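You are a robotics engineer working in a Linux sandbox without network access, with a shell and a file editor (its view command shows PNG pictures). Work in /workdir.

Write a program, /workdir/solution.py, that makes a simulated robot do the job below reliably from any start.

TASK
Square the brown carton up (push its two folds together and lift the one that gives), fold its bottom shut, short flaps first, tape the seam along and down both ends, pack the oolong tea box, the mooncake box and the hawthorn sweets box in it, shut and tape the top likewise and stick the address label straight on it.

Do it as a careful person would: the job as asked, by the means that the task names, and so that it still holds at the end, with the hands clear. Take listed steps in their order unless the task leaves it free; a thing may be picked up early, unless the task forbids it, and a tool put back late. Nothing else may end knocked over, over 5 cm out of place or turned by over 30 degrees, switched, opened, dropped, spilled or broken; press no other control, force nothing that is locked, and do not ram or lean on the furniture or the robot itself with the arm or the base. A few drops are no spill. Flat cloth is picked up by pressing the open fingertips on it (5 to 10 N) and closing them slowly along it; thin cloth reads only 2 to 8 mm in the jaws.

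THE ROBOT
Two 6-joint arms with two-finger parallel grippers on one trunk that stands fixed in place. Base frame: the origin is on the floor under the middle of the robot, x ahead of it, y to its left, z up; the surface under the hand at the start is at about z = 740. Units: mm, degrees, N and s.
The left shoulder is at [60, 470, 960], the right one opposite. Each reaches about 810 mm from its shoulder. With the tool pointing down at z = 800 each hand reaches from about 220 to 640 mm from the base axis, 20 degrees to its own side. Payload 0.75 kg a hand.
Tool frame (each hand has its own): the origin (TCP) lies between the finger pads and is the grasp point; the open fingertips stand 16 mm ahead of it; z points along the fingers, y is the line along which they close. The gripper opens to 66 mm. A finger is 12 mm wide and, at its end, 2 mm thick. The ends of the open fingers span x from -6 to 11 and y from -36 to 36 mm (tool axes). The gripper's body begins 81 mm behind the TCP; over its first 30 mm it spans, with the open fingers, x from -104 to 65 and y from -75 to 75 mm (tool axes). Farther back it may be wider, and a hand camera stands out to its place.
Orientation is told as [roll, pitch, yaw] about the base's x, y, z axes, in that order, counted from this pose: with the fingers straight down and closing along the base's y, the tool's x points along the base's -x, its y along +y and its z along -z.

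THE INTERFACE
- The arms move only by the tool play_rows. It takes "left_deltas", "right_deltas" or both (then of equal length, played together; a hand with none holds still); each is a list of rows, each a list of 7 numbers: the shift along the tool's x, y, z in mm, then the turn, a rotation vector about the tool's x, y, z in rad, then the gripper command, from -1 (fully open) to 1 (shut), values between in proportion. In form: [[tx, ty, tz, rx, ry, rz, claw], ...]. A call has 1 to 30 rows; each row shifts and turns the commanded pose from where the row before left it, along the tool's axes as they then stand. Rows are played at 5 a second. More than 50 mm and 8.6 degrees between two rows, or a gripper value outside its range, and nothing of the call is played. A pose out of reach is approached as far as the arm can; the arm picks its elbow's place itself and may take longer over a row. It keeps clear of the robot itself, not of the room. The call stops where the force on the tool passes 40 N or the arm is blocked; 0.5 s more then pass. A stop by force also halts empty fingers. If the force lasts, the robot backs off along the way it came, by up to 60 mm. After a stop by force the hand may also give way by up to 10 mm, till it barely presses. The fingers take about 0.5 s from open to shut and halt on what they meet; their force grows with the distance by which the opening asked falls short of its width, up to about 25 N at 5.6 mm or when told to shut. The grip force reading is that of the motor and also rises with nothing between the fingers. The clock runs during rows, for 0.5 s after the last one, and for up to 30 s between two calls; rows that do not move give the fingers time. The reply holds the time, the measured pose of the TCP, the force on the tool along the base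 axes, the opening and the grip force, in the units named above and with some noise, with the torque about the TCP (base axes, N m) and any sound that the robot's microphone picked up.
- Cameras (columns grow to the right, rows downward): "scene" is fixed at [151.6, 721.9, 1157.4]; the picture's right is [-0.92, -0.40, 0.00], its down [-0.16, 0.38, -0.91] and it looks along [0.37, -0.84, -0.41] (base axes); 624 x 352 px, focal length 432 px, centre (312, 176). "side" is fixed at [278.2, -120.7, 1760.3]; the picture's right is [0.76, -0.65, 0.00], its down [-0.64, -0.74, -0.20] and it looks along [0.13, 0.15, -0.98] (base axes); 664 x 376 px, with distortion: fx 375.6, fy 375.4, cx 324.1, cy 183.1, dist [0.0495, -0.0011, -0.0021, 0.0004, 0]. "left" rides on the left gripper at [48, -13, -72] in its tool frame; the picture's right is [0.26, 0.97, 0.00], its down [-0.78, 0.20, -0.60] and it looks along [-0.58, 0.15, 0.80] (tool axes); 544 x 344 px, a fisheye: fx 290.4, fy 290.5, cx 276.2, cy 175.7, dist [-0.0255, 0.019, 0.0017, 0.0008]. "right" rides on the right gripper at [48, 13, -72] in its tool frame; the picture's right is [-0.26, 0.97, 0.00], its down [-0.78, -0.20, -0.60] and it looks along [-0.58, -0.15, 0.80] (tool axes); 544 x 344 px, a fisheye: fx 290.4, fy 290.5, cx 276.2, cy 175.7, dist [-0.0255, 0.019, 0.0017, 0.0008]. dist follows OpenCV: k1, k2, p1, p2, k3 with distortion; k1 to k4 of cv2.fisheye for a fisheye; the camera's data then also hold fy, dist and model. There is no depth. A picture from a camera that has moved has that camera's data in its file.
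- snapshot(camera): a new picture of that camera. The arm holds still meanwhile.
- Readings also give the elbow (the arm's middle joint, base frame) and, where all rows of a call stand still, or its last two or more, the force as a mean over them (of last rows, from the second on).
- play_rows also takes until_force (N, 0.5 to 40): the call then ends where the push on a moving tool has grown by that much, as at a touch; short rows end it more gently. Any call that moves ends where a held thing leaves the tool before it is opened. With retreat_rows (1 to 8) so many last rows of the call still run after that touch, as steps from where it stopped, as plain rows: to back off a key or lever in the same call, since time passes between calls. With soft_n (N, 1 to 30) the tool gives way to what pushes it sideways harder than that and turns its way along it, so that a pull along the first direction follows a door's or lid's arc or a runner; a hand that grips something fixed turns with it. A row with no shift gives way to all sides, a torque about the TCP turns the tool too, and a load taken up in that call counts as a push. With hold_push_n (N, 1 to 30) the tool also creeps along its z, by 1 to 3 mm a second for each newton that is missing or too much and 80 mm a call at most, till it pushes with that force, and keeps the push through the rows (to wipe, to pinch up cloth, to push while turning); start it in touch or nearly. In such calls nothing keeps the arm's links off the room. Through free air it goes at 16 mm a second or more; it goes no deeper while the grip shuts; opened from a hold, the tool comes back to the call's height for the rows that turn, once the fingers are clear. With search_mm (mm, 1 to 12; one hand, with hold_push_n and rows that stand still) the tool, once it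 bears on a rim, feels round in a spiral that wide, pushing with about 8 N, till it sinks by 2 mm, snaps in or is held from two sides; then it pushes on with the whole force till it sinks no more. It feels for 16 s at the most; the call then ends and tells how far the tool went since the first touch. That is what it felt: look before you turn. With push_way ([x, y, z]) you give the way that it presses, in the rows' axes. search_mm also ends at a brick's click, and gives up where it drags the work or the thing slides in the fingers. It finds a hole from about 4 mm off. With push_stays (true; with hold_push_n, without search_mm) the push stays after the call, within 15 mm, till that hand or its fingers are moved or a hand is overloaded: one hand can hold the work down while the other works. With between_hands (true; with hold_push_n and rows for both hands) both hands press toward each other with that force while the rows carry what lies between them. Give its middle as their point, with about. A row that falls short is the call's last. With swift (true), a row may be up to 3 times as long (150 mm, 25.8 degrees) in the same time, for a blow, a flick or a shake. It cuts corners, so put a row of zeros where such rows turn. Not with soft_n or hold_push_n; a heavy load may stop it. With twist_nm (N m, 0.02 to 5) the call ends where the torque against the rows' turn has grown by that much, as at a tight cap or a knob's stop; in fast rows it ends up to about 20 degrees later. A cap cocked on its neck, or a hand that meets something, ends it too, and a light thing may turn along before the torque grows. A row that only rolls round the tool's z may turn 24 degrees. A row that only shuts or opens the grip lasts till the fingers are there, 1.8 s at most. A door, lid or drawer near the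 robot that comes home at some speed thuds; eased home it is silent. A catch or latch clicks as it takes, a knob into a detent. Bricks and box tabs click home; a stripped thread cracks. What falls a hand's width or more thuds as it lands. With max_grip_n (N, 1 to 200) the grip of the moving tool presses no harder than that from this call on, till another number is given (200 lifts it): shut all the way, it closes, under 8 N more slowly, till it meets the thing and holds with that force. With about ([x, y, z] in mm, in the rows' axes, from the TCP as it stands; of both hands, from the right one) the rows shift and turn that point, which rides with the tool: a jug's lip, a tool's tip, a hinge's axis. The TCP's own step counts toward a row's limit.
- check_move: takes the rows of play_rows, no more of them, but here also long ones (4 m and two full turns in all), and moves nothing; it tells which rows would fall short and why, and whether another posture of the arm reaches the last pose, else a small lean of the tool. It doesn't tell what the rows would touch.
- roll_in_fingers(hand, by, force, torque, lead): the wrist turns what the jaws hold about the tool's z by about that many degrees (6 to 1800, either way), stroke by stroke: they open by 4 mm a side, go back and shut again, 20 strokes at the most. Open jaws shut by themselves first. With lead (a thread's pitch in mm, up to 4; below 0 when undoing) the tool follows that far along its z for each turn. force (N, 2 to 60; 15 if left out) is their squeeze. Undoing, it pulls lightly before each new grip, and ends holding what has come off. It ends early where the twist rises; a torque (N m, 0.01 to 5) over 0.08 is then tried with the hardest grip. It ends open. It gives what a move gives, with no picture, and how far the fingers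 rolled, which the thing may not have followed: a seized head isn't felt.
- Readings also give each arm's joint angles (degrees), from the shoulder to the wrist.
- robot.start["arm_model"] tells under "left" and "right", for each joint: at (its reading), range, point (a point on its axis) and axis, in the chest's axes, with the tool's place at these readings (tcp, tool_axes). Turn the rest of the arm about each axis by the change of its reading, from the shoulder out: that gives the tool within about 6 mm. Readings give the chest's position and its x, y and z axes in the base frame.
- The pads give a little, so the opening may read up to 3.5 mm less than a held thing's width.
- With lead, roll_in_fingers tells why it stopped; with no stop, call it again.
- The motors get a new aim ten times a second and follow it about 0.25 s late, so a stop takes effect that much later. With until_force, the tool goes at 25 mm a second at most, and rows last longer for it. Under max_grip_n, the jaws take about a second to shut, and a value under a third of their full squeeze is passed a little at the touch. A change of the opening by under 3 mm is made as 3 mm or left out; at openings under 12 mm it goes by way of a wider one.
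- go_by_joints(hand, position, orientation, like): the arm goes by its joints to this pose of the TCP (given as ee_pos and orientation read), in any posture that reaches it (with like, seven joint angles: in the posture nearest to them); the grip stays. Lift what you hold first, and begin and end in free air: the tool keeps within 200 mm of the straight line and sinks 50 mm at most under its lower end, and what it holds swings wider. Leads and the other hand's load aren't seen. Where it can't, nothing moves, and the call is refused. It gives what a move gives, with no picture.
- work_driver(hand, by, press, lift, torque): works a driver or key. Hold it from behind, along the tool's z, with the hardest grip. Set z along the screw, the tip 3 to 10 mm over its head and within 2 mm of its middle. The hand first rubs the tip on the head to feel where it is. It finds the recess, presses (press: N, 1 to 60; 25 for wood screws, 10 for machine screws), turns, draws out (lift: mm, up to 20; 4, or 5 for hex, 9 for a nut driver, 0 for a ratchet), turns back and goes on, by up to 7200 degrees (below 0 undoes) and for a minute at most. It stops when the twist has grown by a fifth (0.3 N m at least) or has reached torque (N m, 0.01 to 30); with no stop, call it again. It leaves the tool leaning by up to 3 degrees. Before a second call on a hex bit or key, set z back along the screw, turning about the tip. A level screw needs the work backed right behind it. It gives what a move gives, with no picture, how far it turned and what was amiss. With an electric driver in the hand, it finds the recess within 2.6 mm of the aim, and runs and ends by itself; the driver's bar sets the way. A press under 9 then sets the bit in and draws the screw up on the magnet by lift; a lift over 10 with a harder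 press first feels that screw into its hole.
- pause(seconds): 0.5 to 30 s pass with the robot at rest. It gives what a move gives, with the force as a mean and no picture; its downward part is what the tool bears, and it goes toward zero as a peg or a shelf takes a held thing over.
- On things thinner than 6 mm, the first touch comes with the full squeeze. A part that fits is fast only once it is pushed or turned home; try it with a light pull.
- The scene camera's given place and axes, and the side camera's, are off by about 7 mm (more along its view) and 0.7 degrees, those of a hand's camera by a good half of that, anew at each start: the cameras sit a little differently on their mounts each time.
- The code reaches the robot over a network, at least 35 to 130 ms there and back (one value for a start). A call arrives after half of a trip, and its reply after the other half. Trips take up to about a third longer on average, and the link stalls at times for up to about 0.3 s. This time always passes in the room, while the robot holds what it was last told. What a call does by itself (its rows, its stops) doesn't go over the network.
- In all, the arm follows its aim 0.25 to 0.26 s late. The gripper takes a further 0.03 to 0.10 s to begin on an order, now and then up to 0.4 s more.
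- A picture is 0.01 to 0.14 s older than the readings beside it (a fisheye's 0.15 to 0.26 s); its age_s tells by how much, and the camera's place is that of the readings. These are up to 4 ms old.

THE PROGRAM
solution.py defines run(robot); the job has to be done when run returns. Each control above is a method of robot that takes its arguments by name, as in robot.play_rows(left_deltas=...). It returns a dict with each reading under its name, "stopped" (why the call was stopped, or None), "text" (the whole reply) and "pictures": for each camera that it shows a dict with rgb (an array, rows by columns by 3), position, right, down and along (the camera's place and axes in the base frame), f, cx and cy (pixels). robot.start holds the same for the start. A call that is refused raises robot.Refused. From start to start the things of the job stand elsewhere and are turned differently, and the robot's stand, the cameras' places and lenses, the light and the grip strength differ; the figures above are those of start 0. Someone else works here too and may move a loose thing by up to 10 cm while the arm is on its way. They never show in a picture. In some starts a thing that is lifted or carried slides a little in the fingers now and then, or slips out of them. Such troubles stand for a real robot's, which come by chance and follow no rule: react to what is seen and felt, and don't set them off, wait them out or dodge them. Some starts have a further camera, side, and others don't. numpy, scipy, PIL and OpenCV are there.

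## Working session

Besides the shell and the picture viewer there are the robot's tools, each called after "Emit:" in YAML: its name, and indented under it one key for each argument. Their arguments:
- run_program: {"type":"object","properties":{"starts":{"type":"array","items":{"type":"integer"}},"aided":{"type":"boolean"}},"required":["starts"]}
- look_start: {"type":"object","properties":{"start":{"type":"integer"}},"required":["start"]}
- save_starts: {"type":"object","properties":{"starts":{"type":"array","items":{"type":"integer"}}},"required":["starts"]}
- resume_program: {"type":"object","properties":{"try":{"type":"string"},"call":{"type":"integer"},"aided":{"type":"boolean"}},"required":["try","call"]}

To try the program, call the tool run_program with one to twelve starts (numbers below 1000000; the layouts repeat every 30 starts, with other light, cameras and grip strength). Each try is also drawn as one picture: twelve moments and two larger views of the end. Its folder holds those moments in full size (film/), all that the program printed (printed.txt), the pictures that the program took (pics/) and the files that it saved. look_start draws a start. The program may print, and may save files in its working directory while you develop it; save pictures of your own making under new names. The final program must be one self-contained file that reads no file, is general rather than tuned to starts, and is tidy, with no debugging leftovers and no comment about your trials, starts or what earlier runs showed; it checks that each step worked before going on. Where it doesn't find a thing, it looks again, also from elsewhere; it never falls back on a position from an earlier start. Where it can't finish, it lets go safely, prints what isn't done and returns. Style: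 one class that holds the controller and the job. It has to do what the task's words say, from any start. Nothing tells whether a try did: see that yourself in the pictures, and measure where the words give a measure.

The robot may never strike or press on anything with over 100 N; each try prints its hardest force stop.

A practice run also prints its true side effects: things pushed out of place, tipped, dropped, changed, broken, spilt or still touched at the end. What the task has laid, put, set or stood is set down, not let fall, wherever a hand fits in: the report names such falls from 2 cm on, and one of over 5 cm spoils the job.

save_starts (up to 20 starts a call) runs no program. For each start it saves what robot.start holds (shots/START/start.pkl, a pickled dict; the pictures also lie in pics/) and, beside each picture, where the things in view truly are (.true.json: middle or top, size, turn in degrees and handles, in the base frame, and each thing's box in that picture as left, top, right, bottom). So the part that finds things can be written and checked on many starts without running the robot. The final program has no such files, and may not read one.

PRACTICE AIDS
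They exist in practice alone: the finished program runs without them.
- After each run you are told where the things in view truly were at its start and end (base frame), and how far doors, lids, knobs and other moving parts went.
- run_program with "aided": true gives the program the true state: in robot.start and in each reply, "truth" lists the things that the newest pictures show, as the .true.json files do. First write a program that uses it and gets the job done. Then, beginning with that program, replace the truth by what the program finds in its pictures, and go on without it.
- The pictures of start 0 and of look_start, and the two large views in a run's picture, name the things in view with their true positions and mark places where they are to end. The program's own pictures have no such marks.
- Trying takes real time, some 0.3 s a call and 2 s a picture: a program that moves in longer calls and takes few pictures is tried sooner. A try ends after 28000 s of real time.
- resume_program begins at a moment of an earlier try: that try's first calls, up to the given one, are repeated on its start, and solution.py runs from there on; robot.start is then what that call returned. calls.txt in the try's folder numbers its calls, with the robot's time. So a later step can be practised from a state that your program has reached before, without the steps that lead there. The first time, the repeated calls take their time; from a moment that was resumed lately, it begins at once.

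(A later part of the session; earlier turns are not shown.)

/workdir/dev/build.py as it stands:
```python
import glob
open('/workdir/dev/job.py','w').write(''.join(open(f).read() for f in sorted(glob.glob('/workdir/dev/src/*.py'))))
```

```bash
cd /workdir; cat dev/src/40_table.py
```

```text
    # ---------------------------------------------------------------------------- the table

    def survey(self):
        """Calibrates, finds the things, and maps what else stands on the table."""
        views = self.calibrate()
        for name, finder in self.finders().items():
            self.things[name] = finder(views[12:]) or self.insist(finder, name)
        known = np.any([footprint(placed(*thing), 10) for thing in self.things.values()], 0)
        self.table_top = cv2.medianBlur(np.uint8((share(views, 0, (TABLE_TOP,)) > .2) | known), 5) > 0
        behind = room(self.table_top | (PLAN[..., 0] < 500))
        self.furniture = np.where(behind > 0, np.minimum(20 + 1.4 * behind, 270), 0)
        self.furniture[PLAN[..., 0] < SHELF_FRONT] = SHELF_HEIGHT

    def finders(self):
        """For each thing, what turns views into its (shape, pose), or into None."""
        return {'carton': self.find_flat, 'gun': self.find_gun, 'feeder': self.find_feeder,
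                **{name: lambda views, name=name: self.find_box(name, views) for name in BOXES}}

    def find_gun(self, views):
        parts = [(GUN_HANDLE, share(views, 44, (RED,))), (GUN_HUB, share(views, 54, (RED,))),
                 (GUN_ROLL, share(views, 50, (RED, TAPE, YELLOW)))]
        pose, score = search(parts, range(0, 360, 6))
        pose, support = fit(lambda v: placed(GUN_RED + GUN_MIDDLE, v), pose, (15, 15, 8), views, (RED,), NEARBY)
        return (GUN_BULK, pose) if score > .4 and support > .5 else None

    def find_feeder(self, views):
        parts = [(LABEL, share(views, 75, (WHITE,))), (FEEDER, share(views, 60, (WHITE, GREY, DARK)))]
        pose, score = search(parts, range(-90, 90, 5), room(share(views, 0, (TABLE_TOP,)) > .5) < 70)
        pose, support = fit(lambda v: placed(LABEL, v), pose, (15, 15, 10), views, (WHITE,), NEARBY)
        return (np.concatenate([LABEL, FEEDER]), pose) if score > .5 and support > .5 else None

    def find_box(self, name, views):
        """A box on the table, lying flat or, after a fall, on another face."""
        colour, (length, width, height) = BOXES[name]
        allowed = ~footprint(placed(*self.things['gun']), 10)
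        found = []
        for size in (length, width, height), (length, height, width), (width, height, length):
            shape = box_shape(size)
            pose, score = search([(shape, share(views, .8 * size[2], (colour,)))], range(0, 180, 6), allowed)
            pose, support = fit(lambda v: placed(shape, v), pose, (15, 15, 15), views, (colour,), NEARBY)
            if score > .35 and support > .5:
                found.append((support, shape, pose))
                if support > .8:
                    break
        return max(found, key=lambda entry: entry[0])[1:] if found else None

    def relief(self, *without):
        """The height of what stands on each cell of the plan, with a margin round it."""
        heights = self.furniture
        for name, (shape, pose) in self.things.items():
            if name not in without:
                heights = np.maximum(heights, footprint(placed(shape, pose), 4) * shape[..., 2].max())
        return heights

    def is_clear(self, hand, waypoint, width, relief):
        """Whether a hand reaches a waypoint without meeting anything in a relief."""
        points = waypoint['place'] + hand_points(width) @ waypoint['axes'].T
        return reaches(hand, waypoint) and (points[:, 2] - TABLE - lookup(relief, cells(points), 0)).min() > 3

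    # -------------------------------------------------------------------------------- boxes

    def box_grips(self, name, tilts, sideways=(0,)):
        """The ways to take a box across its width, best first: (hand, point, axes) in its own frame."""
        shape, pose = self.things[name]
        length, width, height = np.ptp(shape, axis=(0, 1))
        relief = self.relief(name)
        grips = []
        for hand, tilt, side, shift, flip in itertools.product(HANDS, tilts, sideways, (0, .25, -.25), (0, 180)):
            axes = facing(flip, tilt, side)
            grip = hand, turn(UP, flip) @ vec(shift * length, 0, height - 2 - abs(tilt) / 5), axes
            if self.can_hold(grip, pose, width, relief):
                roll = inverse(hand, *self.gripping(grip, pose).values())[5]
                cost = abs(tilt) + 2 * abs(side) + 60 * abs(shift) + 60 * (hand == LEFT) + abs(roll) / 50
                grips.append((cost, grip))
        return [grip for _, grip in sorted(grips, key=lambda entry: entry[0])]

    def gripping(self, grip, pose, lift=0):
        _, point, axes = grip
        return aim(placed(point, pose) + UP * lift, turn(UP, pose[2]) @ axes)

    def can_hold(self, grip, pose, width, relief):
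        return all(self.is_clear(grip[0], self.gripping(grip, pose, lift), min(66, width + 14), relief)
                   for lift in (0, HOVER))

    def take_box(self, name, grip):
        """Takes a box and lifts it. False, with the hand open above it, if it moved or slipped."""
        hand, (shape, pose) = grip[0], self.things[name]
        width = np.ptp(shape[..., 1])
        self.travel({hand: {**self.gripping(grip, pose, HOVER), 'claw': OPEN}}, rest=2)
        seen, support = fit(lambda v: placed(shape, v), pose, (10, 10, 8), self.look(hand), BOXES[name][:1])
        if support < .5 or norm(seen - pose) > 15:
            return False
        self.things[name] = shape, pose = shape, seen
        self.go({hand: [self.gripping(grip, pose, 30)]}, rest=1)
        self.settle(hand)
        held = self.move({hand: [self.gripping(grip, pose)]}, CREEP) and self.lag(hand)[2] < 6
        if held:
            self.move({hand: [aim(claw=SHUT)]}, rest=5, max_grip_n=BOX_GRIP)
            held = self.holds(hand, width) and self.move({hand: [self.gripping(grip, pose, HOVER)]})
        if not (held and self.holds(hand, width)):
            self.move({hand: [aim(claw=OPEN), aim(), self.gripping(grip, pose, HOVER)]}, SLOW)
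            return False
        return True

    def holds(self, hand, width, within=5):
        return abs(self.width(hand) - width + 1.3) < within

    def release(self, hand, width, lift):
        """Rests what the hand holds on what is under it, opens a little and rises."""
        self.bear({hand: -3 * UP})
        self.go({hand: [aim(claw=max(OPEN, opening(width + 10)))]}, rest=2)
        self.go({hand: [self.shifted(hand, 35 * UP, push=NO_PUSH)]}, SLOW)
        self.go({hand: [self.shifted(hand, (lift - 35) * UP)]})

    def find_again(self, name, hands=HANDS):
        self.things[name] = self.insist(self.finders()[name], name, hands)

    def parking(self, name, grip, zone):
        """The best pose outside a zone at which a grip can set a box down and an upright one take it."""
        hand, shape = grip[0], self.things[name][0]
        relief = self.relief(name)
        space = room((relief > 0) | ~self.table_top | zone)
        rim = corners(np.linspace(-1, 1, 5), (-1, 0, 1), (0,)) * np.ptp(shape, axis=(0, 1)) / 2
        poses = corners(np.arange(280, 560, 20), np.arange(100, 580, 20) * SIDE[hand], np.arange(-180, 180, 30))
        free = np.array([lookup(space, cells(placed(rim, pose)), 0).min() for pose in poses])
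        cost = norm(poses[:, :2] - PARKING[hand]) - 8 * np.minimum(free, 45)
        cost += np.abs(wrap(poses[:, 2] - self.things[name][1][2])) / 4
        upright = [(hand, UP * (shape[..., 2].max() - 2), facing(flip, PACKING_TILT)) for flip in (0, 180)]
        for pose in poses[free > 12][np.argsort(cost[free > 12])]:
            if self.can_hold(grip, pose, 60, relief) and any(self.can_hold(way, pose, 60, relief) for way in upright):
                return pose
        return None

    def shift_box(self, name, zone):
        """One try at moving a box out of a zone, to where a hand takes it from straight above."""
        grips = self.box_grips(name, (0, 15, -15, 30, -30, 45, -45), (0, 10, -10))
        if not grips:
            return self.draw_box(name)
        for keep_out, grip in itertools.product((zone, False), grips[:4]):
            pose = self.parking(name, grip, keep_out)
            if pose is not None:
                break
        else:
            raise RuntimeError(f'there is no room to set the {name} down')
        hand, shape = grip[0], self.things[name][0]
        width = np.ptp(shape[..., 1])
        if self.take_box(name, grip) and self.carry(hand, self.gripping(grip, pose, HOVER), width):
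            if self.move({hand: [self.gripping(grip, pose, 30)]}) and self.move({hand: [self.gripping(grip, pose, 2)]}, CREEP):
                self.release(hand, width, HOVER)
                self.things[name] = shape, pose
                if hand == LEFT:
                    self.retire(LEFT)
                return
            self.move({hand: [aim(claw=OPEN), aim(), self.gripping(grip, pose, HOVER)]}, SLOW)
        self.find_again(name)

    def draw_box(self, name):
        """Draws a box that no grip reaches toward the nearer shoulder, under a fingertip."""
        shape, pose = self.things[name]
        top = placed(UP * shape[..., 2].max(), pose)
        hand = min(HANDS, key=lambda hand: norm(SHOULDER[hand] - top))
        space = room(self.relief(name) > 12)
        rim = placed(shape, pose).reshape(-1, 3)
        shifts = {veer: 60 * heading(bearing(SHOULDER[hand] - top) + veer) for veer in range(-75, 76, 15)}
        veer = max(shifts, key=lambda veer: min(15, lookup(space, cells(rim + shifts[veer]), 0).min()) - abs(veer) / 10)
        self.drag({hand: [top, top + shifts[veer]]}, 4)
        self.find_again(name)

    def drag(self, tracks, force):
        """Presses shut fingertips on the first points of {hand: points} and draws them along the rest."""
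        def touching(hand, point):
            hinge = unit(np.cross(UP, SHOULDER[hand] - point))
            for tilt in range(0, 46, 3):
                waypoint = tip_aim(point + UP * 6 * sin(tilt), turn(hinge, tilt) @ TOOL_DOWN, SHUT)
                if all(reaches(hand, aim(waypoint['place'] + UP * lift, waypoint['axes']), 6) for lift in (0, 80)):
                    break
            return waypoint

        paths = {hand: [touching(hand, point) for point in points] for hand, points in tracks.items()}
        self.travel({hand: {**path[0], 'place': path[0]['place'] + 80 * UP} for hand, path in paths.items()})
        self.go({hand: [self.shifted(hand, -60 * UP)] for hand in paths})
        self.go({hand: [self.shifted(hand, -17 * UP)] for hand in paths}, CREEP)
        self.bear({hand: -force * UP for hand in paths})
        self.go({hand: [self.shifted(hand, point['place'] - path[0]['place'], axes=point['axes']) for point in path[1:]]
                 for hand, path in paths.items()}, SLOW)
        self.go({hand: [aim(push=NO_PUSH), self.shifted(hand, 80 * UP)] for hand in paths})

    def carry(self, hand, target, width):
        """Travels with something in the hand. False if it slipped out."""
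        try:
            self.travel({hand: target})
        except RuntimeError:
            if self.width(hand) > width - 6 and 'force' in str(self.reading['stopped']):
                raise
            return False
        return self.holds(hand, width)

    def clear_zone(self, zone):
        """Moves the boxes out of a zone."""
        for attempt in range(12):
            inside = [name for name in BOXES if (footprint(placed(*self.things[name])) & zone).any()]
            if not inside:
                return
            inside.sort(key=lambda name: norm(self.things[name][1][:2] - PARKING[RIGHT]))
            self.shift_box(inside[attempt // 4 % len(inside)], zone)
        raise RuntimeError('a box is in the way')

    # ---------------------------------------------------------------------- the flat carton

    def plan_slide(self):
        """Poses along which the flat carton slides, clear of what must stay, to where it can be squared."""
        start = self.things['carton'][1]
        space = room(self.relief('carton', *BOXES) > 0)
        places = corners(np.arange(320, 520, 10), np.arange(-40, 260, 10))
        angles = np.linspace(start[2], SQUARING_POSE[2], 5 + int(abs(start[2] - SQUARING_POSE[2]) / 7))[1:]

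        def crowding(points, angle):
            spots = places[:, None] + (points @ turn(UP, angle).T)[:, :2]
            return 30 * np.maximum(0, 22 - lookup(space, cells(spots), 0).min(1)) ** 2

        steps = norm(places[:, None] - places) ** 2
        cost, parents = norm(places - start[:2]) ** 2, []
        for angle in angles[:-1]:
            total = (cost + crowding(FLAT_RIM, angle))[:, None] + steps
            parents.append(total.argmin(0))
            cost = total.min(0)
        cost += crowding(SQUARING_ROOM, angles[-1]) + 2 * norm(places - SQUARING_POSE[:2]) ** 2
        path = [cost.argmin()]
        for parent in parents[::-1]:
            path.insert(0, parent[path[0]])
        return np.vstack([start, np.column_stack([places[path], angles])])

    def slide(self, path):
        """Slides the flat carton along a path of poses under two fingertips."""
        spots = corners(np.arange(-150, 151, 10), np.arange(-100, 101, 10), (10,))
        tracks = np.stack([placed(spots, pose) for pose in path], 1)
        costs = {hand: norm(tracks[..., :2] - (380, 100 * SIDE[hand])).max(1) for hand in HANDS}
        apart = (tracks[:, None, :, 1] - tracks[None, :, :, 1]).min(2)
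        cost = costs[LEFT][:, None] + 2 * costs[RIGHT] + 20 * np.maximum(0, 175 - apart)
        self.drag(dict(zip(HANDS, tracks[list(np.unravel_index(cost.argmin(), cost.shape))])), 6)

    def lay_out(self):
        """Brings the flat carton to where it can be squared, with the boxes out of the way."""
        for _ in range(8):
            path = self.plan_slide()
            zone = np.any([footprint(placed(FLAT, pose), 12) for pose in path[1:]], 0)
            zone |= footprint(placed(FINGER_LANE, path[-1]), 12) | (norm(PLAN - WORK_POSE[:2]) < 200)
            self.clear_zone(zone)
            views = self.look_from(REST)
            moved = False
            for name, finder in self.finders().items():
                before = self.things[name][1]
                self.things[name] = finder(views) or self.things[name]
                moved |= norm(self.things[name][1][:2] - before[:2]) > 15
            if moved:
                continue
            if norm(path[-1, :2] - path[0, :2]) < 18 and abs(path[-1, 2] - path[0, 2]) < 6:
                return
            self.slide(path[np.abs(path[:, 2] - path[0, 2]) < 56])
            self.find_again('carton')
        raise RuntimeError('the flat carton does not come into place')
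```

```bash
cd /workdir; cat dev/src/50_carton.py dev/src/60_tape.py
```

```text
    # -------------------------------------------------------------------- the opened carton

    def find_carton(self, form, guesses, spread, hands=HANDS):
        """Finds the opened carton, whose shape is form(*angles), from guesses (x, y, heading, *angles)."""
        def finder(views):
            found = []
            for moved, guess in itertools.product((False, True), guesses):
                if moved:
                    guess = search_near(views, form(*guess[3:]), guess, CARTON_COLOURS)
                found.append(fit(lambda v: placed(form(*v[3:]), v), guess, (15, 15, 8, *spread), views, CARTON_COLOURS))
                if found[-1][1] > .85 or len(found) >= len(guesses) and max(entry[1] for entry in found) > .68:
                    break
            values, support = max(found, key=lambda entry: entry[1])
            return (form(*values[3:]), values) if support > .5 else None

        self.things['carton'] = self.insist(finder, 'carton', hands)
        return self.things['carton'][1]

    def find_standing(self, *flaps, near=None, hands=HANDS):
        """Finds the standing carton. flaps are guesses of its upper flaps' angles."""
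        near = self.things['carton'][1] if near is None else near
        return self.find_carton(lambda *upper: standing_carton(self.level, upper),
                                [vec(*near[:3], *upper) for upper in flaps or [near[3:]]],
                                np.full(4, .1 if flaps == (FOLDED,) else 10), hands)

    def square(self):
        """Opens the flat carton into a tube with square corners."""
        corner = 0
        for tilts in [(14, 40), (11, 35), (17, 44)] * 2:
            if corner < 8:
                self.lay_out()
                flat = self.things['carton'][1]
                pose = vec(*placed(-70 * AHEAD, flat)[:2], flat[2], 0)
            self.raise_walls(pose, *tilts)
            pushed = vec(*placed(130 * AHEAD, pose)[:2], pose[2], 90)
            pose = self.find_carton(lying_carton, [pushed, *(vec(*pose[:3], angle) for angle in (2, 25, 50))], (10,))
            corner = pose[3]
            if corner > 83:
                return
            if corner < 8:
                self.find_again('carton')
        raise RuntimeError('the carton does not stay square')

    def raise_walls(self, pose, left_tilt, right_tilt):
        """Pushes the two folds together, swings the one that gives up, and presses it well past the square."""
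        across, start = heading(pose[2]), pose[3]

        def spoke(angle):
            return across * cos(angle) + UP * sin(angle)

        def fingers(angle, gap=0, lift=0, squeeze=0, swing=0, weight=0):
            """Late in the swing the left hand pushes the lower wall on, under the fold."""
            push = swing * spoke(angle + 90) - squeeze * spoke(angle)
            slid = 140 * max(0, cos(75) - cos(angle))
            tilts = (np.interp(angle, (30, 80, 115), (left_tilt, 28, 46)),
                     np.interp(angle, (30, 60, 90, 115), (right_tilt, 45, 35, 15)))
            foot = placed(vec(slid - 100 - gap - 3 * sin(angle), 0, 12 * sin(tilts[0]) + angle / 20 + lift), pose)
            fold = placed(vec(slid + 100, 0, 3 + 5 * cos(angle) + lift), pose) + (140 + gap) * spoke(angle)
            block = -push * (1, 1, 0) + min(3, slid) * across - 3 * UP * (lift == 0)
            return {LEFT: tip_aim(foot, facing(pose[2], tilts[0]), opening(20), block, -1),
                    RIGHT: tip_aim(fold, facing(pose[2] + 180, tilts[1]), opening(20), push - UP * weight, -1)}

        def both(*stages):
            return {hand: [stage[hand] for stage in stages] for hand in HANDS}

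        def swinging(*angles):
            return both(*(fingers(angle, 0, 0, np.interp(angle, (20, 60, 90, 115), (22, 13, 9, 12)),
                                  np.interp(angle, (80, 115), (5, 8))) for angle in angles))

        def pressing(angles, weight):
            """From where the right hand is, past the square, along the arc of the fold."""
            place = self.pose(RIGHT)[0]
            first = 90 + np.degrees(np.arccos(np.clip((place[2] - TABLE - 22) / 140, .7, .95)))
            return [aim(place + 140 * (spoke(angle) - spoke(first)), push=-weight * UP) for angle in angles]

        self.travel(fingers(start, 14, 100))
        self.go(both(fingers(start, 14, 15)), rest=1)
        self.settle(*HANDS, within=2)
        self.go(both(fingers(start, 14, weight=3), fingers(start, squeeze=6, weight=3),
                     fingers(start, squeeze=22 if start < 20 else 12, weight=2)), CREEP, rest=1)
        raised = self.move(swinging(start + 6, start + 14, start + 22), CREEP, rest=1) and norm(self.lag(RIGHT)) < 22
        if raised and self.move(swinging(*np.linspace(min(start + 30, 117), 117, 10)), SLOW, rest=1):
            self.move({RIGHT: [aim(self.pose(RIGHT)[0], push=-12 * UP)]}, CREEP)
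            self.move({LEFT: [self.shifted(LEFT, rise * UP - back * across, push=NO_PUSH)
                              for rise, back in ((0, 0), (5, 30), (110, 125))]}, SLOW)
            self.move({RIGHT: pressing((134,), 12)}, CREEP, rest=1)
            self.bear({RIGHT: -14 * UP})
            self.wait(18)
            self.move({RIGHT: [*pressing((125, 112, 100), 4), aim(push=NO_PUSH)]}, CREEP)
            self.go({RIGHT: [self.shifted(RIGHT, 30 * UP + 15 * across), self.shifted(RIGHT, 70 * UP + 120 * across)]})
        else:
            self.move({hand: [self.shifted(hand, 15 * UP - 30 * SIDE[hand] * across, push=NO_PUSH),
                              self.shifted(hand, 120 * UP - 60 * SIDE[hand] * across)] for hand in HANDS}, SLOW)

    def stand_up(self, level):
        """Pinches the upper flap of the lying carton and sets the carton on its far end."""
        pose = self.things['carton'][1]
        start = vec(*placed(70 * cos(pose[3]) * AHEAD, pose)[:2], wrap(pose[2] + 180))
        skew = np.clip(55 - start[2], -18, 18)
        grip = frame(vec(sin(skew), 0, -cos(skew)), -LEFTWARD)

        def holding(tipped, lead=0, lift=0, back=0, claw=None):
            spot = STANDING_POSE + (start - STANDING_POSE) * tipped / 90
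            middle = placed(UP * (level * cos(tipped) + 73 * sin(tipped) + lift), spot)
            axes = turn(UP, spot[2]) @ turn(AHEAD, lead - tipped) @ grip
            flap = turn(UP, spot[2]) @ turn(AHEAD, -tipped) @ vec(0, -71.5, LONG_HINGE + 24)
            return aim(middle + flap - back * axes[:, 2] * (1, 1, tipped < 45), axes, claw)

        self.travel({LEFT: holding(90, 30, 90, 100, OPEN)})
        self.go({LEFT: [holding(90, 24, 12, 95), holding(90, 18, 5, 45)]})
        self.go({LEFT: [holding(90, 10, 2)]}, SLOW, rest=1)
        self.settle(LEFT, within=2)
        self.go({LEFT: [aim(claw=SHUT)]}, rest=5, max_grip_n=200)
        if self.holds(LEFT, 4, 2) and self.move({LEFT: [holding(tipped, 0, 30) for tipped in range(75, -1, -15)]}):
            self.move({LEFT: [holding(0, 2, -1)]}, CREEP, rest=1)
        self.go({LEFT: [aim(claw=opening(36))]}, rest=2)
        self.go({LEFT: [self.shifted(LEFT, -95 * self.goal[LEFT]['axes'][:, 2])]})
        self.level = level
        self.find_standing(STRAIGHT, near=STANDING_POSE)

    def at_flap(self, wall, angle, radius, gap, along=0):
        """A point gap outside an upper flap that stands at an angle, and the flap's outward normal.

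        wall is the outward direction of the flap's wall in the carton's axes.
        """
        pose = self.things['carton'][1]
        half, hinge = (100, SHORT_HINGE) if wall[0] else (70, LONG_HINGE)
        normal = wall * cos(angle) + UP * sin(angle)
        point = wall * (half - radius * sin(angle)) + UP * (self.level + hinge + radius * cos(angle))
        point = point + gap * normal + along * (LEFTWARD if wall[0] else AHEAD)
        return placed(point, pose), turn(UP, pose[2]) @ normal

    def place_carton(self):
        """Pinches the near flap of the standing carton and moves the carton to the work place."""
        for _ in range(4):
            shape, pose = self.things['carton']
            if norm(pose[:2] - WORK_POSE[:2]) < 18 and abs(pose[2] - WORK_POSE[2]) < 7:
                return
            axes = turn(UP, pose[2]) @ turn(AHEAD, pose[5]) @ facing(180, 0)
            place, _ = self.at_flap(LEFTWARD, pose[5], 35, 1.5)
            self.travel({LEFT: aim(place - 110 * axes[:, 2], axes, opening(50))})
            self.go({LEFT: [aim(place - 60 * axes[:, 2])]})
            self.go({LEFT: [aim(place)]}, SLOW, rest=1)
            self.go({LEFT: [aim(claw=SHUT)]}, rest=5, max_grip_n=200)
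            if self.holds(LEFT, 4, 2):
                swing = turn(UP, WORK_POSE[2] - pose[2])
                end = placed(0 * UP, WORK_POSE) + swing @ (place - placed(0 * UP, pose))
                self.move({LEFT: [aim(place + 6 * UP), aim(end + 6 * UP, swing @ axes), aim(end)]}, SLOW, rest=1)
            self.go({LEFT: [aim(claw=opening(30))]}, rest=2)
            self.go({LEFT: [self.shifted(LEFT, -90 * self.goal[LEFT]['axes'][:, 2])]})
            self.find_standing(near=vec(*WORK_POSE, *pose[3:]))
        raise RuntimeError('the carton does not come into place')

    def fold_short_flaps(self, hold):
        """Folds both short flaps in as far as they go and holds them there, so that they stay level."""
        angle_of = self.things['carton'][1][2]

        def finger(hand, angle, radius=50, gap=5, force=0):
            tilt = np.interp(angle, (95, 140), (25, 13))
            place, normal = self.at_flap(SIDE[hand] * AHEAD, angle, radius, gap, -20)
            axes = turn(UP, angle_of) @ turn(LEFTWARD, tilt * SIDE[hand]) @ facing(-90, 12)
            return tip_aim(place, axes, SHUT, -force * normal)

        self.travel({hand: finger(hand, 0, 130, 40) for hand in HANDS})
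        self.go({hand: [finger(hand, 0, 48, 25)] for hand in HANDS})
        self.go({hand: [finger(hand, 0, 48), *(finger(hand, angle, force=7) for angle in range(13, 144, 13))]
                 for hand in HANDS}, SLOW, rest=1)
        self.go({hand: [finger(hand, 146, force=11)] for hand in HANDS}, SLOW)
        self.wait(hold)
        self.go({hand: [finger(hand, 130), finger(hand, 105), finger(hand, 80), finger(hand, 30, 110)]
                 for hand in HANDS})

    def fold_long_flaps(self):
        """Folds both long flaps shut and leaves the right hand holding them down astride the seam."""
        pose = self.things['carton'][1]
        start = {LEFT: pose[5], RIGHT: pose[3]}
        axes = {LEFT: facing(pose[2] - 90, 45), RIGHT: facing(pose[2] + 40, 45)}

        def finger(hand, angle, radius=52, gap=0, force=0):
            gap += 8 + np.interp(angle, (-60, -20, 0), (8, 0, 0))
            place, normal = self.at_flap(SIDE[hand] * LEFTWARD, angle, radius, gap, 65)
            return tip_aim(place, axes[hand], SHUT, -force * normal)

        self.travel({hand: finger(hand, start[hand], 105, 60) for hand in HANDS})
        self.go({hand: [finger(hand, start[hand], gap=25)] for hand in HANDS})
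        self.go({hand: [finger(hand, start[hand]),
                        *(finger(hand, angle, force=9) for angle in np.linspace(start[hand], 90, 11)[1:])]
                 for hand in HANDS}, SLOW, rest=1)
        self.bear({hand: -9 * UP for hand in HANDS})
        if max(self.pose(hand)[0][2] - finger(hand, 90)['place'][2] for hand in HANDS) > 9:
            raise RuntimeError('the long flaps do not lie flat')
        self.go({RIGHT: [{**self.astride(50, 3), 'claw': opening(width)} for width in (15, 30, 50)]}, CREEP, rest=1)
        self.go({RIGHT: [self.astride(50, 15)]}, CREEP, rest=1)
        self.go({LEFT: [self.shifted(LEFT, 100 * UP + 60 * heading(pose[2] + 90), push=NO_PUSH)]})

    def astride(self, along, force, lift=0):
        """The waypoint of the right hand with a fingertip on each side of the seam."""
        pose = self.things['carton'][1]
        return tip_aim(placed(vec(along, 0, self.level + ON_BOTTOM + lift), pose), facing(pose[2] + 40, 45),
                       opening(50), -force * UP, 1)

    def turn_over(self):
        """Squeezes the carton between its short walls and lays it down with its open end toward the robot."""
        start = self.things['carton'][1][:3]

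        def palm(hand, tipped, lift=0, gap=0, force=0):
            spot = start + (LYING_POSE - start) * tipped / 90
            middle = placed(UP * (ON_FLAPS * cos(tipped) + 73 * sin(tipped) + lift), spot)
            body = turn(UP, spot[2]) @ turn(AHEAD, tipped)
            axes = body @ turn(AHEAD, -40) @ facing(90 + 90 * SIDE[hand], 40)
            place = middle + body @ vec((103 + gap) * SIDE[hand], 0, 15)
            return tip_aim(place, axes, OPEN, -force * SIDE[hand] * body[:, 0], -1)

        self.travel({hand: palm(hand, 0, 100, 40) for hand in HANDS})
        self.go({hand: [palm(hand, 0, 0, 15)] for hand in HANDS})
        self.go({hand: [palm(hand, 0), palm(hand, 0, force=10)] for hand in HANDS}, CREEP, rest=1)
        self.move({hand: [palm(hand, tipped, 25, force=10) for tipped in range(0, 91, 15)] for hand in HANDS}, SLOW)
        self.move({hand: [palm(hand, 90, force=10)] for hand in HANDS}, CREEP, rest=1)
        self.go({hand: [palm(hand, 90, gap=25), palm(hand, 90, 120, 50)] for hand in HANDS})
        self.find_carton(lambda corner: lying_carton(corner, FOLDED), [vec(*LYING_POSE[:2], LYING_POSE[2] - 180, 90)], (2,))
        self.stand_up(ON_BOTTOM)

    def spread_flaps(self):
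        """Bends both long flaps outward, so that a hand fits into the carton."""
        angle_of = self.things['carton'][1][2]

        def finger(hand, angle, radius=52, gap=0, force=0):
            gap += np.interp(angle, (-20, 0), (4, 9))
            place, normal = self.at_flap(SIDE[hand] * LEFTWARD, angle, radius, -gap)
            axes = facing(angle_of + 90 + 90 * SIDE[hand], 32, np.interp(angle, (-100, -40), (-18, 0)))
            return tip_aim(place, axes, SHUT, force * normal)

        self.travel({hand: finger(hand, 0, 130, 10) for hand in HANDS})
        self.go({hand: [finger(hand, 0, gap=10)] for hand in HANDS}, SLOW)
        self.go({hand: [finger(hand, 0), *(finger(hand, angle, force=9) for angle in range(-12, -121, -12))]
                 for hand in HANDS}, SLOW, rest=1)
        self.wait(5)
        self.go({hand: [finger(hand, -100), finger(hand, -75), finger(hand, -50), finger(hand, -35, 130)]
                 for hand in HANDS})
        self.find_standing((-55, 0, -55, 0))

    # --------------------------------------------------------------------------------- tape

    def gun_grasp(self, pose, droop=0, lift=0):
        """The waypoint on the handle of the gun that lies at a pose, or that droops onto its roller there."""
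        reach = GUN_ROLLER[0] - GUN_HOLD[0]
        shift = vec(reach * (1 - cos(droop)) + 29 * sin(droop), 0, reach * sin(droop) - 29 * (1 - cos(droop)) + lift)
        place = placed(GUN_MIDDLE + GUN_HOLD + shift, pose)
        roll = inverse(LEFT, place, facing(pose[2] + 180, 0))[5]
        return aim(place, facing(pose[2] + 180 + np.clip(roll, -171, 171) - roll, 0))

    def seat_gun(self, values):
        """The gun's place and axes in the tool frame, when shifted and turned by values in the fingers."""
        taken = facing(180, 0).T
        seat = taken @ turn(LEFTWARD, GUN_DROOP) @ turn(values[3:])
        return taken @ (GUN_PIVOT - GUN_HOLD) + seat @ (values[:3] - GUN_PIVOT), seat

    def take_gun(self):
        """Takes the gun by its handle with the left hand.

        The grip is light till the handle has risen, so that the gun comes to hang more in line with the fingers.
        """
        for _ in range(5):
            self.find_again('gun', (LEFT,))
            pose = self.things['gun'][1]
            self.travel({LEFT: {**self.gun_grasp(pose, 0, 130), 'claw': opening(46)}}, rest=2)
            seen, support = fit(lambda v: placed(GUN_RED + GUN_MIDDLE, v), pose, (5, 10, 4), self.look(LEFT), (RED,))
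            if support < .5 or norm(seen - pose) > 15:
                continue
            self.gun_home = seen if self.gun_home is None else self.gun_home
            self.go({LEFT: [self.gun_grasp(seen, 0, 45)]}, rest=1)
            self.settle(LEFT)
            if self.move({LEFT: [self.gun_grasp(seen)]}, CREEP, rest=1) and self.lag(LEFT)[2] < 6:
                self.settle(LEFT)
                self.move({LEFT: [aim(claw=SHUT)]}, rest=5, max_grip_n=12)
                self.move({LEFT: [{**self.gun_grasp(seen, droop), 'push': 3 * UP}
                                  for droop in np.linspace(0, GUN_DROOP, 5)[1:]]}, SLOW, rest=1)
                self.move({LEFT: [aim()]}, rest=3, max_grip_n=200)
                lifted = self.shifted(LEFT, 190 * UP - 60 * AHEAD, push=GUN_WEIGHT * UP)
                if self.holds(LEFT, HANDLE_WIDTH, 7) and self.move({LEFT: [lifted]}):
                    self.gun_grip = self.seat_gun(np.zeros(6))
                    return
            self.move({LEFT: [aim(claw=opening(46), push=NO_PUSH), aim(), self.shifted(LEFT, HOVER * UP)]}, SLOW)
        raise RuntimeError('the tape gun cannot be taken')

    def gun_aim(self, roller, axes, push=NO_PUSH):
        """The waypoint that has the gun's roller at a place and the gun along these axes."""
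        offset, seat = self.gun_grip
        return aim(roller - axes @ seat.T @ (offset + seat @ GUN_ROLLER), axes @ seat.T, push=push + GUN_WEIGHT * UP)

    def gauge_gun(self):
        """Measures with the hand's camera how the gun sits in the fingers. False if it is not there."""
        place, axes = self.pose(LEFT)

        def shape_of(values):
            offset, seat = self.seat_gun(values)
            return place + (offset + GUN_HUB @ seat.T) @ axes.T

        values, support = fit(shape_of, np.zeros(6), (5, .3, 3, .5, 5, .5), self.look(LEFT), (RED,), (40, 20, 8, 3))
        self.gun_grip = self.seat_gun(values)
        self.contact[LEFT] = self.gun_grip[0] + self.gun_grip[1] @ GUN_ROLLER
        return support > .4

    def rolling(self, along, height, lean, aside=0, push=NO_PUSH):
        """The waypoint that has the roller's middle at a place in the plane of the seam, from the top."""
        pose = self.things['carton'][1]
        axes = turn(UP, pose[2])
        return self.gun_aim(placed(vec(along, aside, self.level + ON_BOTTOM + height), pose), axes @ gun_axes(lean), axes @ push)

    def lay_tape(self):
        """Rolls one strip up the near end, along the seam and down the far end, and tears it off."""
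        def pressing(along, height, slope, lean):
            """At a point of the carton's outline whose normal is slope degrees past the vertical."""
            normal = vec(sin(slope), 0, cos(slope))
            force = np.interp(abs(slope), (0, 90), (TOP_PRESS, END_PRESS))
            return self.rolling(along + ROLLER_RADIUS * normal[0], height + ROLLER_RADIUS * normal[2], lean, 0, -force * normal)

        self.travel({LEFT: self.rolling(40, 45, 0, 170)}, rest=2)
        self.gauge_gun()
        self.go({LEFT: [self.rolling(-130, 25, 0, 70), self.rolling(-130, 0, -3, 30),
                        self.rolling(-130, -TAPE_DROP, -5)]}, rest=1)
        self.settle(LEFT, within=2)
        self.go({LEFT: [self.rolling(-113, -TAPE_DROP, -5), pressing(-103, -TAPE_DROP, -90, -5), aim(),
                        pressing(-103, 0, -90, -3), pressing(-103, 0, -60, 0), pressing(-103, 0, -30, 0),
                        pressing(-103, 0, 0, 0), pressing(-88, 0, 0, 0)]}, CREEP, rest=1)
        self.go({RIGHT: [self.astride(50, 0, 20), self.shifted(RIGHT, vec(0, -150, 70), push=NO_PUSH)]})
        self.go({LEFT: [pressing(60, 0, 0, 5)]}, CREEP)
        self.go({RIGHT: [self.astride(-70, 0, 40), self.astride(-70, 0, 15)]})
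        self.go({RIGHT: [self.astride(-70, 0), self.astride(-70, 15)]}, CREEP)
        self.go({LEFT: [pressing(103, 0, 0, 10), pressing(103, 0, 30, 30), pressing(103, 0, 60, 50),
                        pressing(103, 0, 90, 65), pressing(103, -TAPE_DROP, 90, 68)]}, CREEP, rest=1)
        self.go({LEFT: [self.rolling(135, -TAPE_DROP, 60), self.rolling(215, -TAPE_DROP + 20, 40)]}, SLOW)
        self.go({LEFT: [self.rolling(200, 30, 30)], RIGHT: [self.astride(-70, 0, 90)]})

    def return_gun(self):
        """Lays the gun down where it lay, roller first."""
        self.contact[LEFT], self.gun_grip = FINGERTIPS, None
        hanging = self.gun_grasp(self.gun_home, GUN_DROOP, 35)
        self.travel({LEFT: {**hanging, 'place': hanging['place'] + 155 * UP - 60 * AHEAD, 'push': GUN_WEIGHT * UP}})
        self.go({LEFT: [hanging]}, rest=1)
        self.settle(LEFT, within=2)
        self.move({LEFT: [self.gun_grasp(self.gun_home, GUN_DROOP)]}, CREEP)
        self.move({LEFT: [{**self.gun_grasp(self.gun_home, droop), 'push': UP}
                          for droop in np.linspace(GUN_DROOP, 1, 5)]}, SLOW, max_grip_n=12)
        self.release(LEFT, HANDLE_WIDTH + 13, HOVER)

    def seal(self):
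        """Folds the open end of the standing carton shut and tapes it."""
        self.place_carton()
        self.fold_short_flaps(20)
        pose = self.things['carton'][1]
        self.find_standing((pose[3], 86, pose[5], 86))
        self.fold_long_flaps()
        self.find_standing(FOLDED, hands=(LEFT,))
        self.take_gun()
        self.lay_tape()
        self.return_gun()
        self.find_standing(FOLDED)
```

```bash
cd /workdir; cat dev/wrap.py dev/ed.py dev/p.sh
```

```text
"""dev wrapper: state saving for resume, truth, pictures"""
import sys,os,pickle,glob,time,traceback; sys.path.insert(0,'/workdir/dev')
import job; from job import *
np.set_printoptions(precision=1,suppress=True,linewidth=170)
class Spy:
    def __init__(s,robot): s.r=robot; s.start=robot.start; s.Refused=robot.Refused; s.n=0; s.truth={}; s.last=robot.start; s.note(robot.start)
    def note(s,r):
        for t in r.get('truth',[]): s.truth[t['name']]=t
        if 'left_ee_pos' in r: s.last=r
    def __getattr__(s,k):
        def call(**kw):
            r=getattr(s.r,k)(**kw); s.n+=1; s.note(r)
            if k!='snapshot':
                odd=[l[:200] for l in r['text'].split('\n') if l and not l.startswith(('left_','right_','clock','chest','left joints','right joints','stops so far'))]
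                if odd: print('   !!#%d'%s.n,odd)
            return r
        return call
def key(r): return np.r_[r['clock']*8,np.array(r['left_ee_pos'])+r['right_ee_pos'],r['left_joint angles']]
def begin(robot,cls=Packer):
    spy=Spy(robot); P=cls(spy); P.done=0
    if robot.start['clock']>0:
        fs=sorted(glob.glob('/workdir/dev/st2/*.key'),key=os.path.getmtime,reverse=True)
        f=min(fs,key=lambda f:np.abs(np.loadtxt(f)-key(robot.start)).sum().round()); st=pickle.load(open(f[:-4]+'.pkl','rb'))
        spy.n,spy.truth=st.pop('_n'),st.pop('_truth'); P.__dict__.update(st); P.reading=robot.start
    return P
def mark(P,tag=''):
    if getattr(P,'dry',False): return
    P.wait(.5); os.makedirs('/workdir/dev/st2',exist_ok=True); f='/workdir/dev/st2/%d_%d'%(time.time()*100,P.robot.n)
    st={k:v for k,v in P.__dict__.items() if k not in('robot',) and not callable(v)}; st['reading']={k:v for k,v in P.reading.items() if k not in('pictures',)}
    pickle.dump(dict(st,_n=P.robot.n,_truth=P.robot.truth),open(f+'.pkl','wb')); np.savetxt(f+'.key',key(P.reading))
    print('== call %d t=%.0f %s'%(P.robot.n,P.reading['clock'],tag))
def show(P,tag='',hs=HANDS):
    f=lambda v:' '.join('%.0f'%x for x in v)
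    print('  #%d'%P.robot.n,tag,' || '.join('%s %s lag %s F %s w %.1f'%(h[0],f(P.pose(h)[0]),f(P.lag(h)),f(P.reading.get(h+'_mean force',P.reading[h+'_wrist_force'])),P.width(h)) for h in hs))
def ang(P):
    if not P.robot.truth: return
    T=P.robot.truth; c=T.get('brown carton',{})
    print('      T',c.get('centre'),c.get('yaw'),c.get('tilt'),' '.join(''.join(w[0] if w!='back' else 'k' for w in n.split()[2:] if w!='flap')+'=%d'%t['now'] for n,t in sorted(T.items()) if 'now' in t))
def tell(P,*keys):
    for n,t in P.robot.truth.items():
        if any(k in n for k in keys) and 'goal' not in n: print('      T',n.replace('brown carton ',''),t.get('centre',t.get('top')),*[f'{k}={t[k]}' for k in('yaw','tilt','now','foot_top_z') if k in t])
def trueflat(P):
    from pnp import truepose
    v=truepose(P.robot.truth); return vec(*(v[:2]+70*heading(v[2])[:2]),v[2])
def draw(views,shape,colours=None,name=None,cols=4,w=460):
    ims=[]
    for v in views:
        im=cv2.resize(v['rgb'][...,::-1],None,fx=2,fy=2)
        for s in (shape if isinstance(shape,list) else [shape]):
            for u in outline(v,s)[1]: cv2.circle(im,tuple(np.int32((u+.25)*2*16)),24,(255,0,255),-1,cv2.LINE_AA,4)
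        ims.append(cv2.resize(im,(w,w*344//544),interpolation=cv2.INTER_AREA))
    ims+=[ims[0]*0]*(-len(ims)%cols); cv2.imwrite(name,np.vstack([np.hstack(ims[i:i+cols]) for i in range(0,len(ims),cols)]))
PAL=np.array([(150,200,150),(60,100,150),(0,140,255),(0,255,255),(0,0,255),(0,130,0),(128,128,128),(0,0,0),(255,255,255)],np.uint8)
def crops(views,shape,name,size=220,cols=6,classes=True,pad=20):
    ims=[]
    for v in views:
        px=project(v,shape.reshape(-1,3)); c=(px.max(0)+px.min(0))/2; r=np.ptp(px,axis=0).max()/2+pad
        if not(0<c[0]<v['rgb'].shape[1] and 0<c[1]<v['rgb'].shape[0]): continue
        k=size/(2*r); M=np.array([[k,0,size/2-k*c[0]],[0,k,size/2-k*c[1]]])
        for src in (v['rgb'][...,::-1],PAL[v['colour']])[:1+classes]:
            im=cv2.warpAffine(src,M,(size,size))
            for u in outline(v,shape)[1]: cv2.circle(im,tuple(np.int32((M@np.r_[u,1])*16)),20,(255,0,255),-1,cv2.LINE_AA,4)
            ims.append(im)
    ims+=[ims[0]*0]*(-len(ims)%cols); cv2.imwrite(name,np.vstack([np.hstack(ims[i:i+cols]) for i in range(0,len(ims),cols)]))
def trace(P,moves=True,fits=True):
    """prints after each move and fit"""
    real=job.fit; mv=P.move
    def f(*a,**k):
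        r=real(*a,**k)
        if len(r[0])<10: print('    fit',sys._getframe(1).f_code.co_qualname.split('.')[1],r[0],'%.2f'%r[1])
        else: print('    calib %.2f'%r[1])
        return r
    if fits: job.fit=f
    def m(paths,*a,**k):
        r=mv(paths,*a,**k); fr=sys._getframe(1)
        while fr.f_code.co_name in('go','settle','bear','travel'): name=fr.f_code.co_name; fr=fr.f_back
        if P.verbose and (P.verbose is True or fr.f_code.co_name in P.verbose): show(P,'%s:%d'%(fr.f_code.co_name[:12],fr.f_lineno),list(paths)); P.extra()
        return r
    P.move=m; P.verbose=moves; P.extra=lambda:ang(P)
    lk=P.look
    def look(*c):
        V=lk(*c); P.__dict__.setdefault('_n_looks',0); pickle.dump([{k:v for k,v in w.items() if k not in('light',)} for w in V],open('views%03d.pkl'%P.robot.n,'wb')); return V
    P.look=look
def loadviews(f):
    V=pickle.load(open(f,'rb'))
    for v in V: sort_colours(v,None)
    return V
def steps(P,*S):
    for name,f in S:
        if name=='lay': P.lay_out(); P.lay_out=lambda:0; mark(P,name); continue
        try: f()
        except Exception as e: print('FAIL',name,repr(e),[x.lineno for x in traceback.extract_tb(sys.exc_info()[2])][1:]); return False
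        mark(P,name); ang(P)
    return True
_ang=ang
def ang(P):
    T=P.robot.truth; c=T.get('brown carton')
    if c: print('      T %d %d %d y%d t%d'%(*c['centre'],c['yaw'],c.get('tilt',0)),' '.join(''.join(w[0] if w!='back' else 'k' for w in n.split()[2:] if w!='flap')+'=%d'%t['now'] for n,t in sorted(T.items()) if 'now' in t and abs(t['now'])>2 and not n.endswith(('back wall','right wall'))))
def gun(P):
    t=P.robot.truth.get('red tape gun')
    if t: print('      T gun %d %d %d y%d t%d'%(*t['centre'],t['yaw'],t.get('tilt',0)),end='')
    if P.gun_grip is not None:
        p,Q=P.pose(LEFT); m=p+Q@P.gun_grip[0]; r=p+Q@(P.gun_grip[0]+P.gun_grip[1]@GUN_ROLLER); c=P.things['carton'][1]
        print(' model-true',(m-t['centre']).round(),'roller',((r-placed(UP*(P.level+ON_BOTTOM),c))@turn(UP,c[2])).round(),end='')
    print()
"""usage: from ed import rep; rep('50', old, new)"""
import glob,subprocess
def rep(part,old,new):
    f=glob.glob(f'/workdir/dev/src/{part}*.py')[0]; s=open(f).read(); assert s.count(old)==1,(s.count(old),old[:60]); open(f,'w').write(s.replace(old,new))
def between(part,a,b,new):
    """replaces from the start of a up to (not including) b; b None = end of file"""
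    f=glob.glob(f'/workdir/dev/src/{part}*.py')[0]; s=open(f).read(); assert s.count(a)==1,(s.count(a),a[:60]); i=s.index(a); j=len(s) if b is None else s.index(b,i+1); open(f,'w').write(s[:i]+new+s[j:])
def build(): subprocess.run(['python3','/workdir/dev/build.py'])
#!/bin/bash
# compact print of the last run: p.sh [first [last]]
f=$(ls -d /workdir/runs/* | tail -1)/printed.txt; [ -n "$RUN" ] && f=$(ls -d /workdir/runs/$RUN*)/printed.txt
python3 - "$f" "${1:-0}" "${2:-9999}" <<'P'
import sys,re
L=open(sys.argv[1]).read().replace('\n      T ','  T ').split('\n'); n=0; last=[]
for l in L:
    m=re.search(r'(?:#|== call )(\d+)',l)
    if m: n=int(m.group(1))
    if '  T ' in l:
        a,*ts=l.split('  T '); l=' T '.join([a]+[t for t in ts if t not in last]); last=ts
    if l.strip() and int(sys.argv[2])<=n<=int(sys.argv[3]): print(re.sub(r'  +',' ',l.replace('-0 ','0 '))[:260])
P
```

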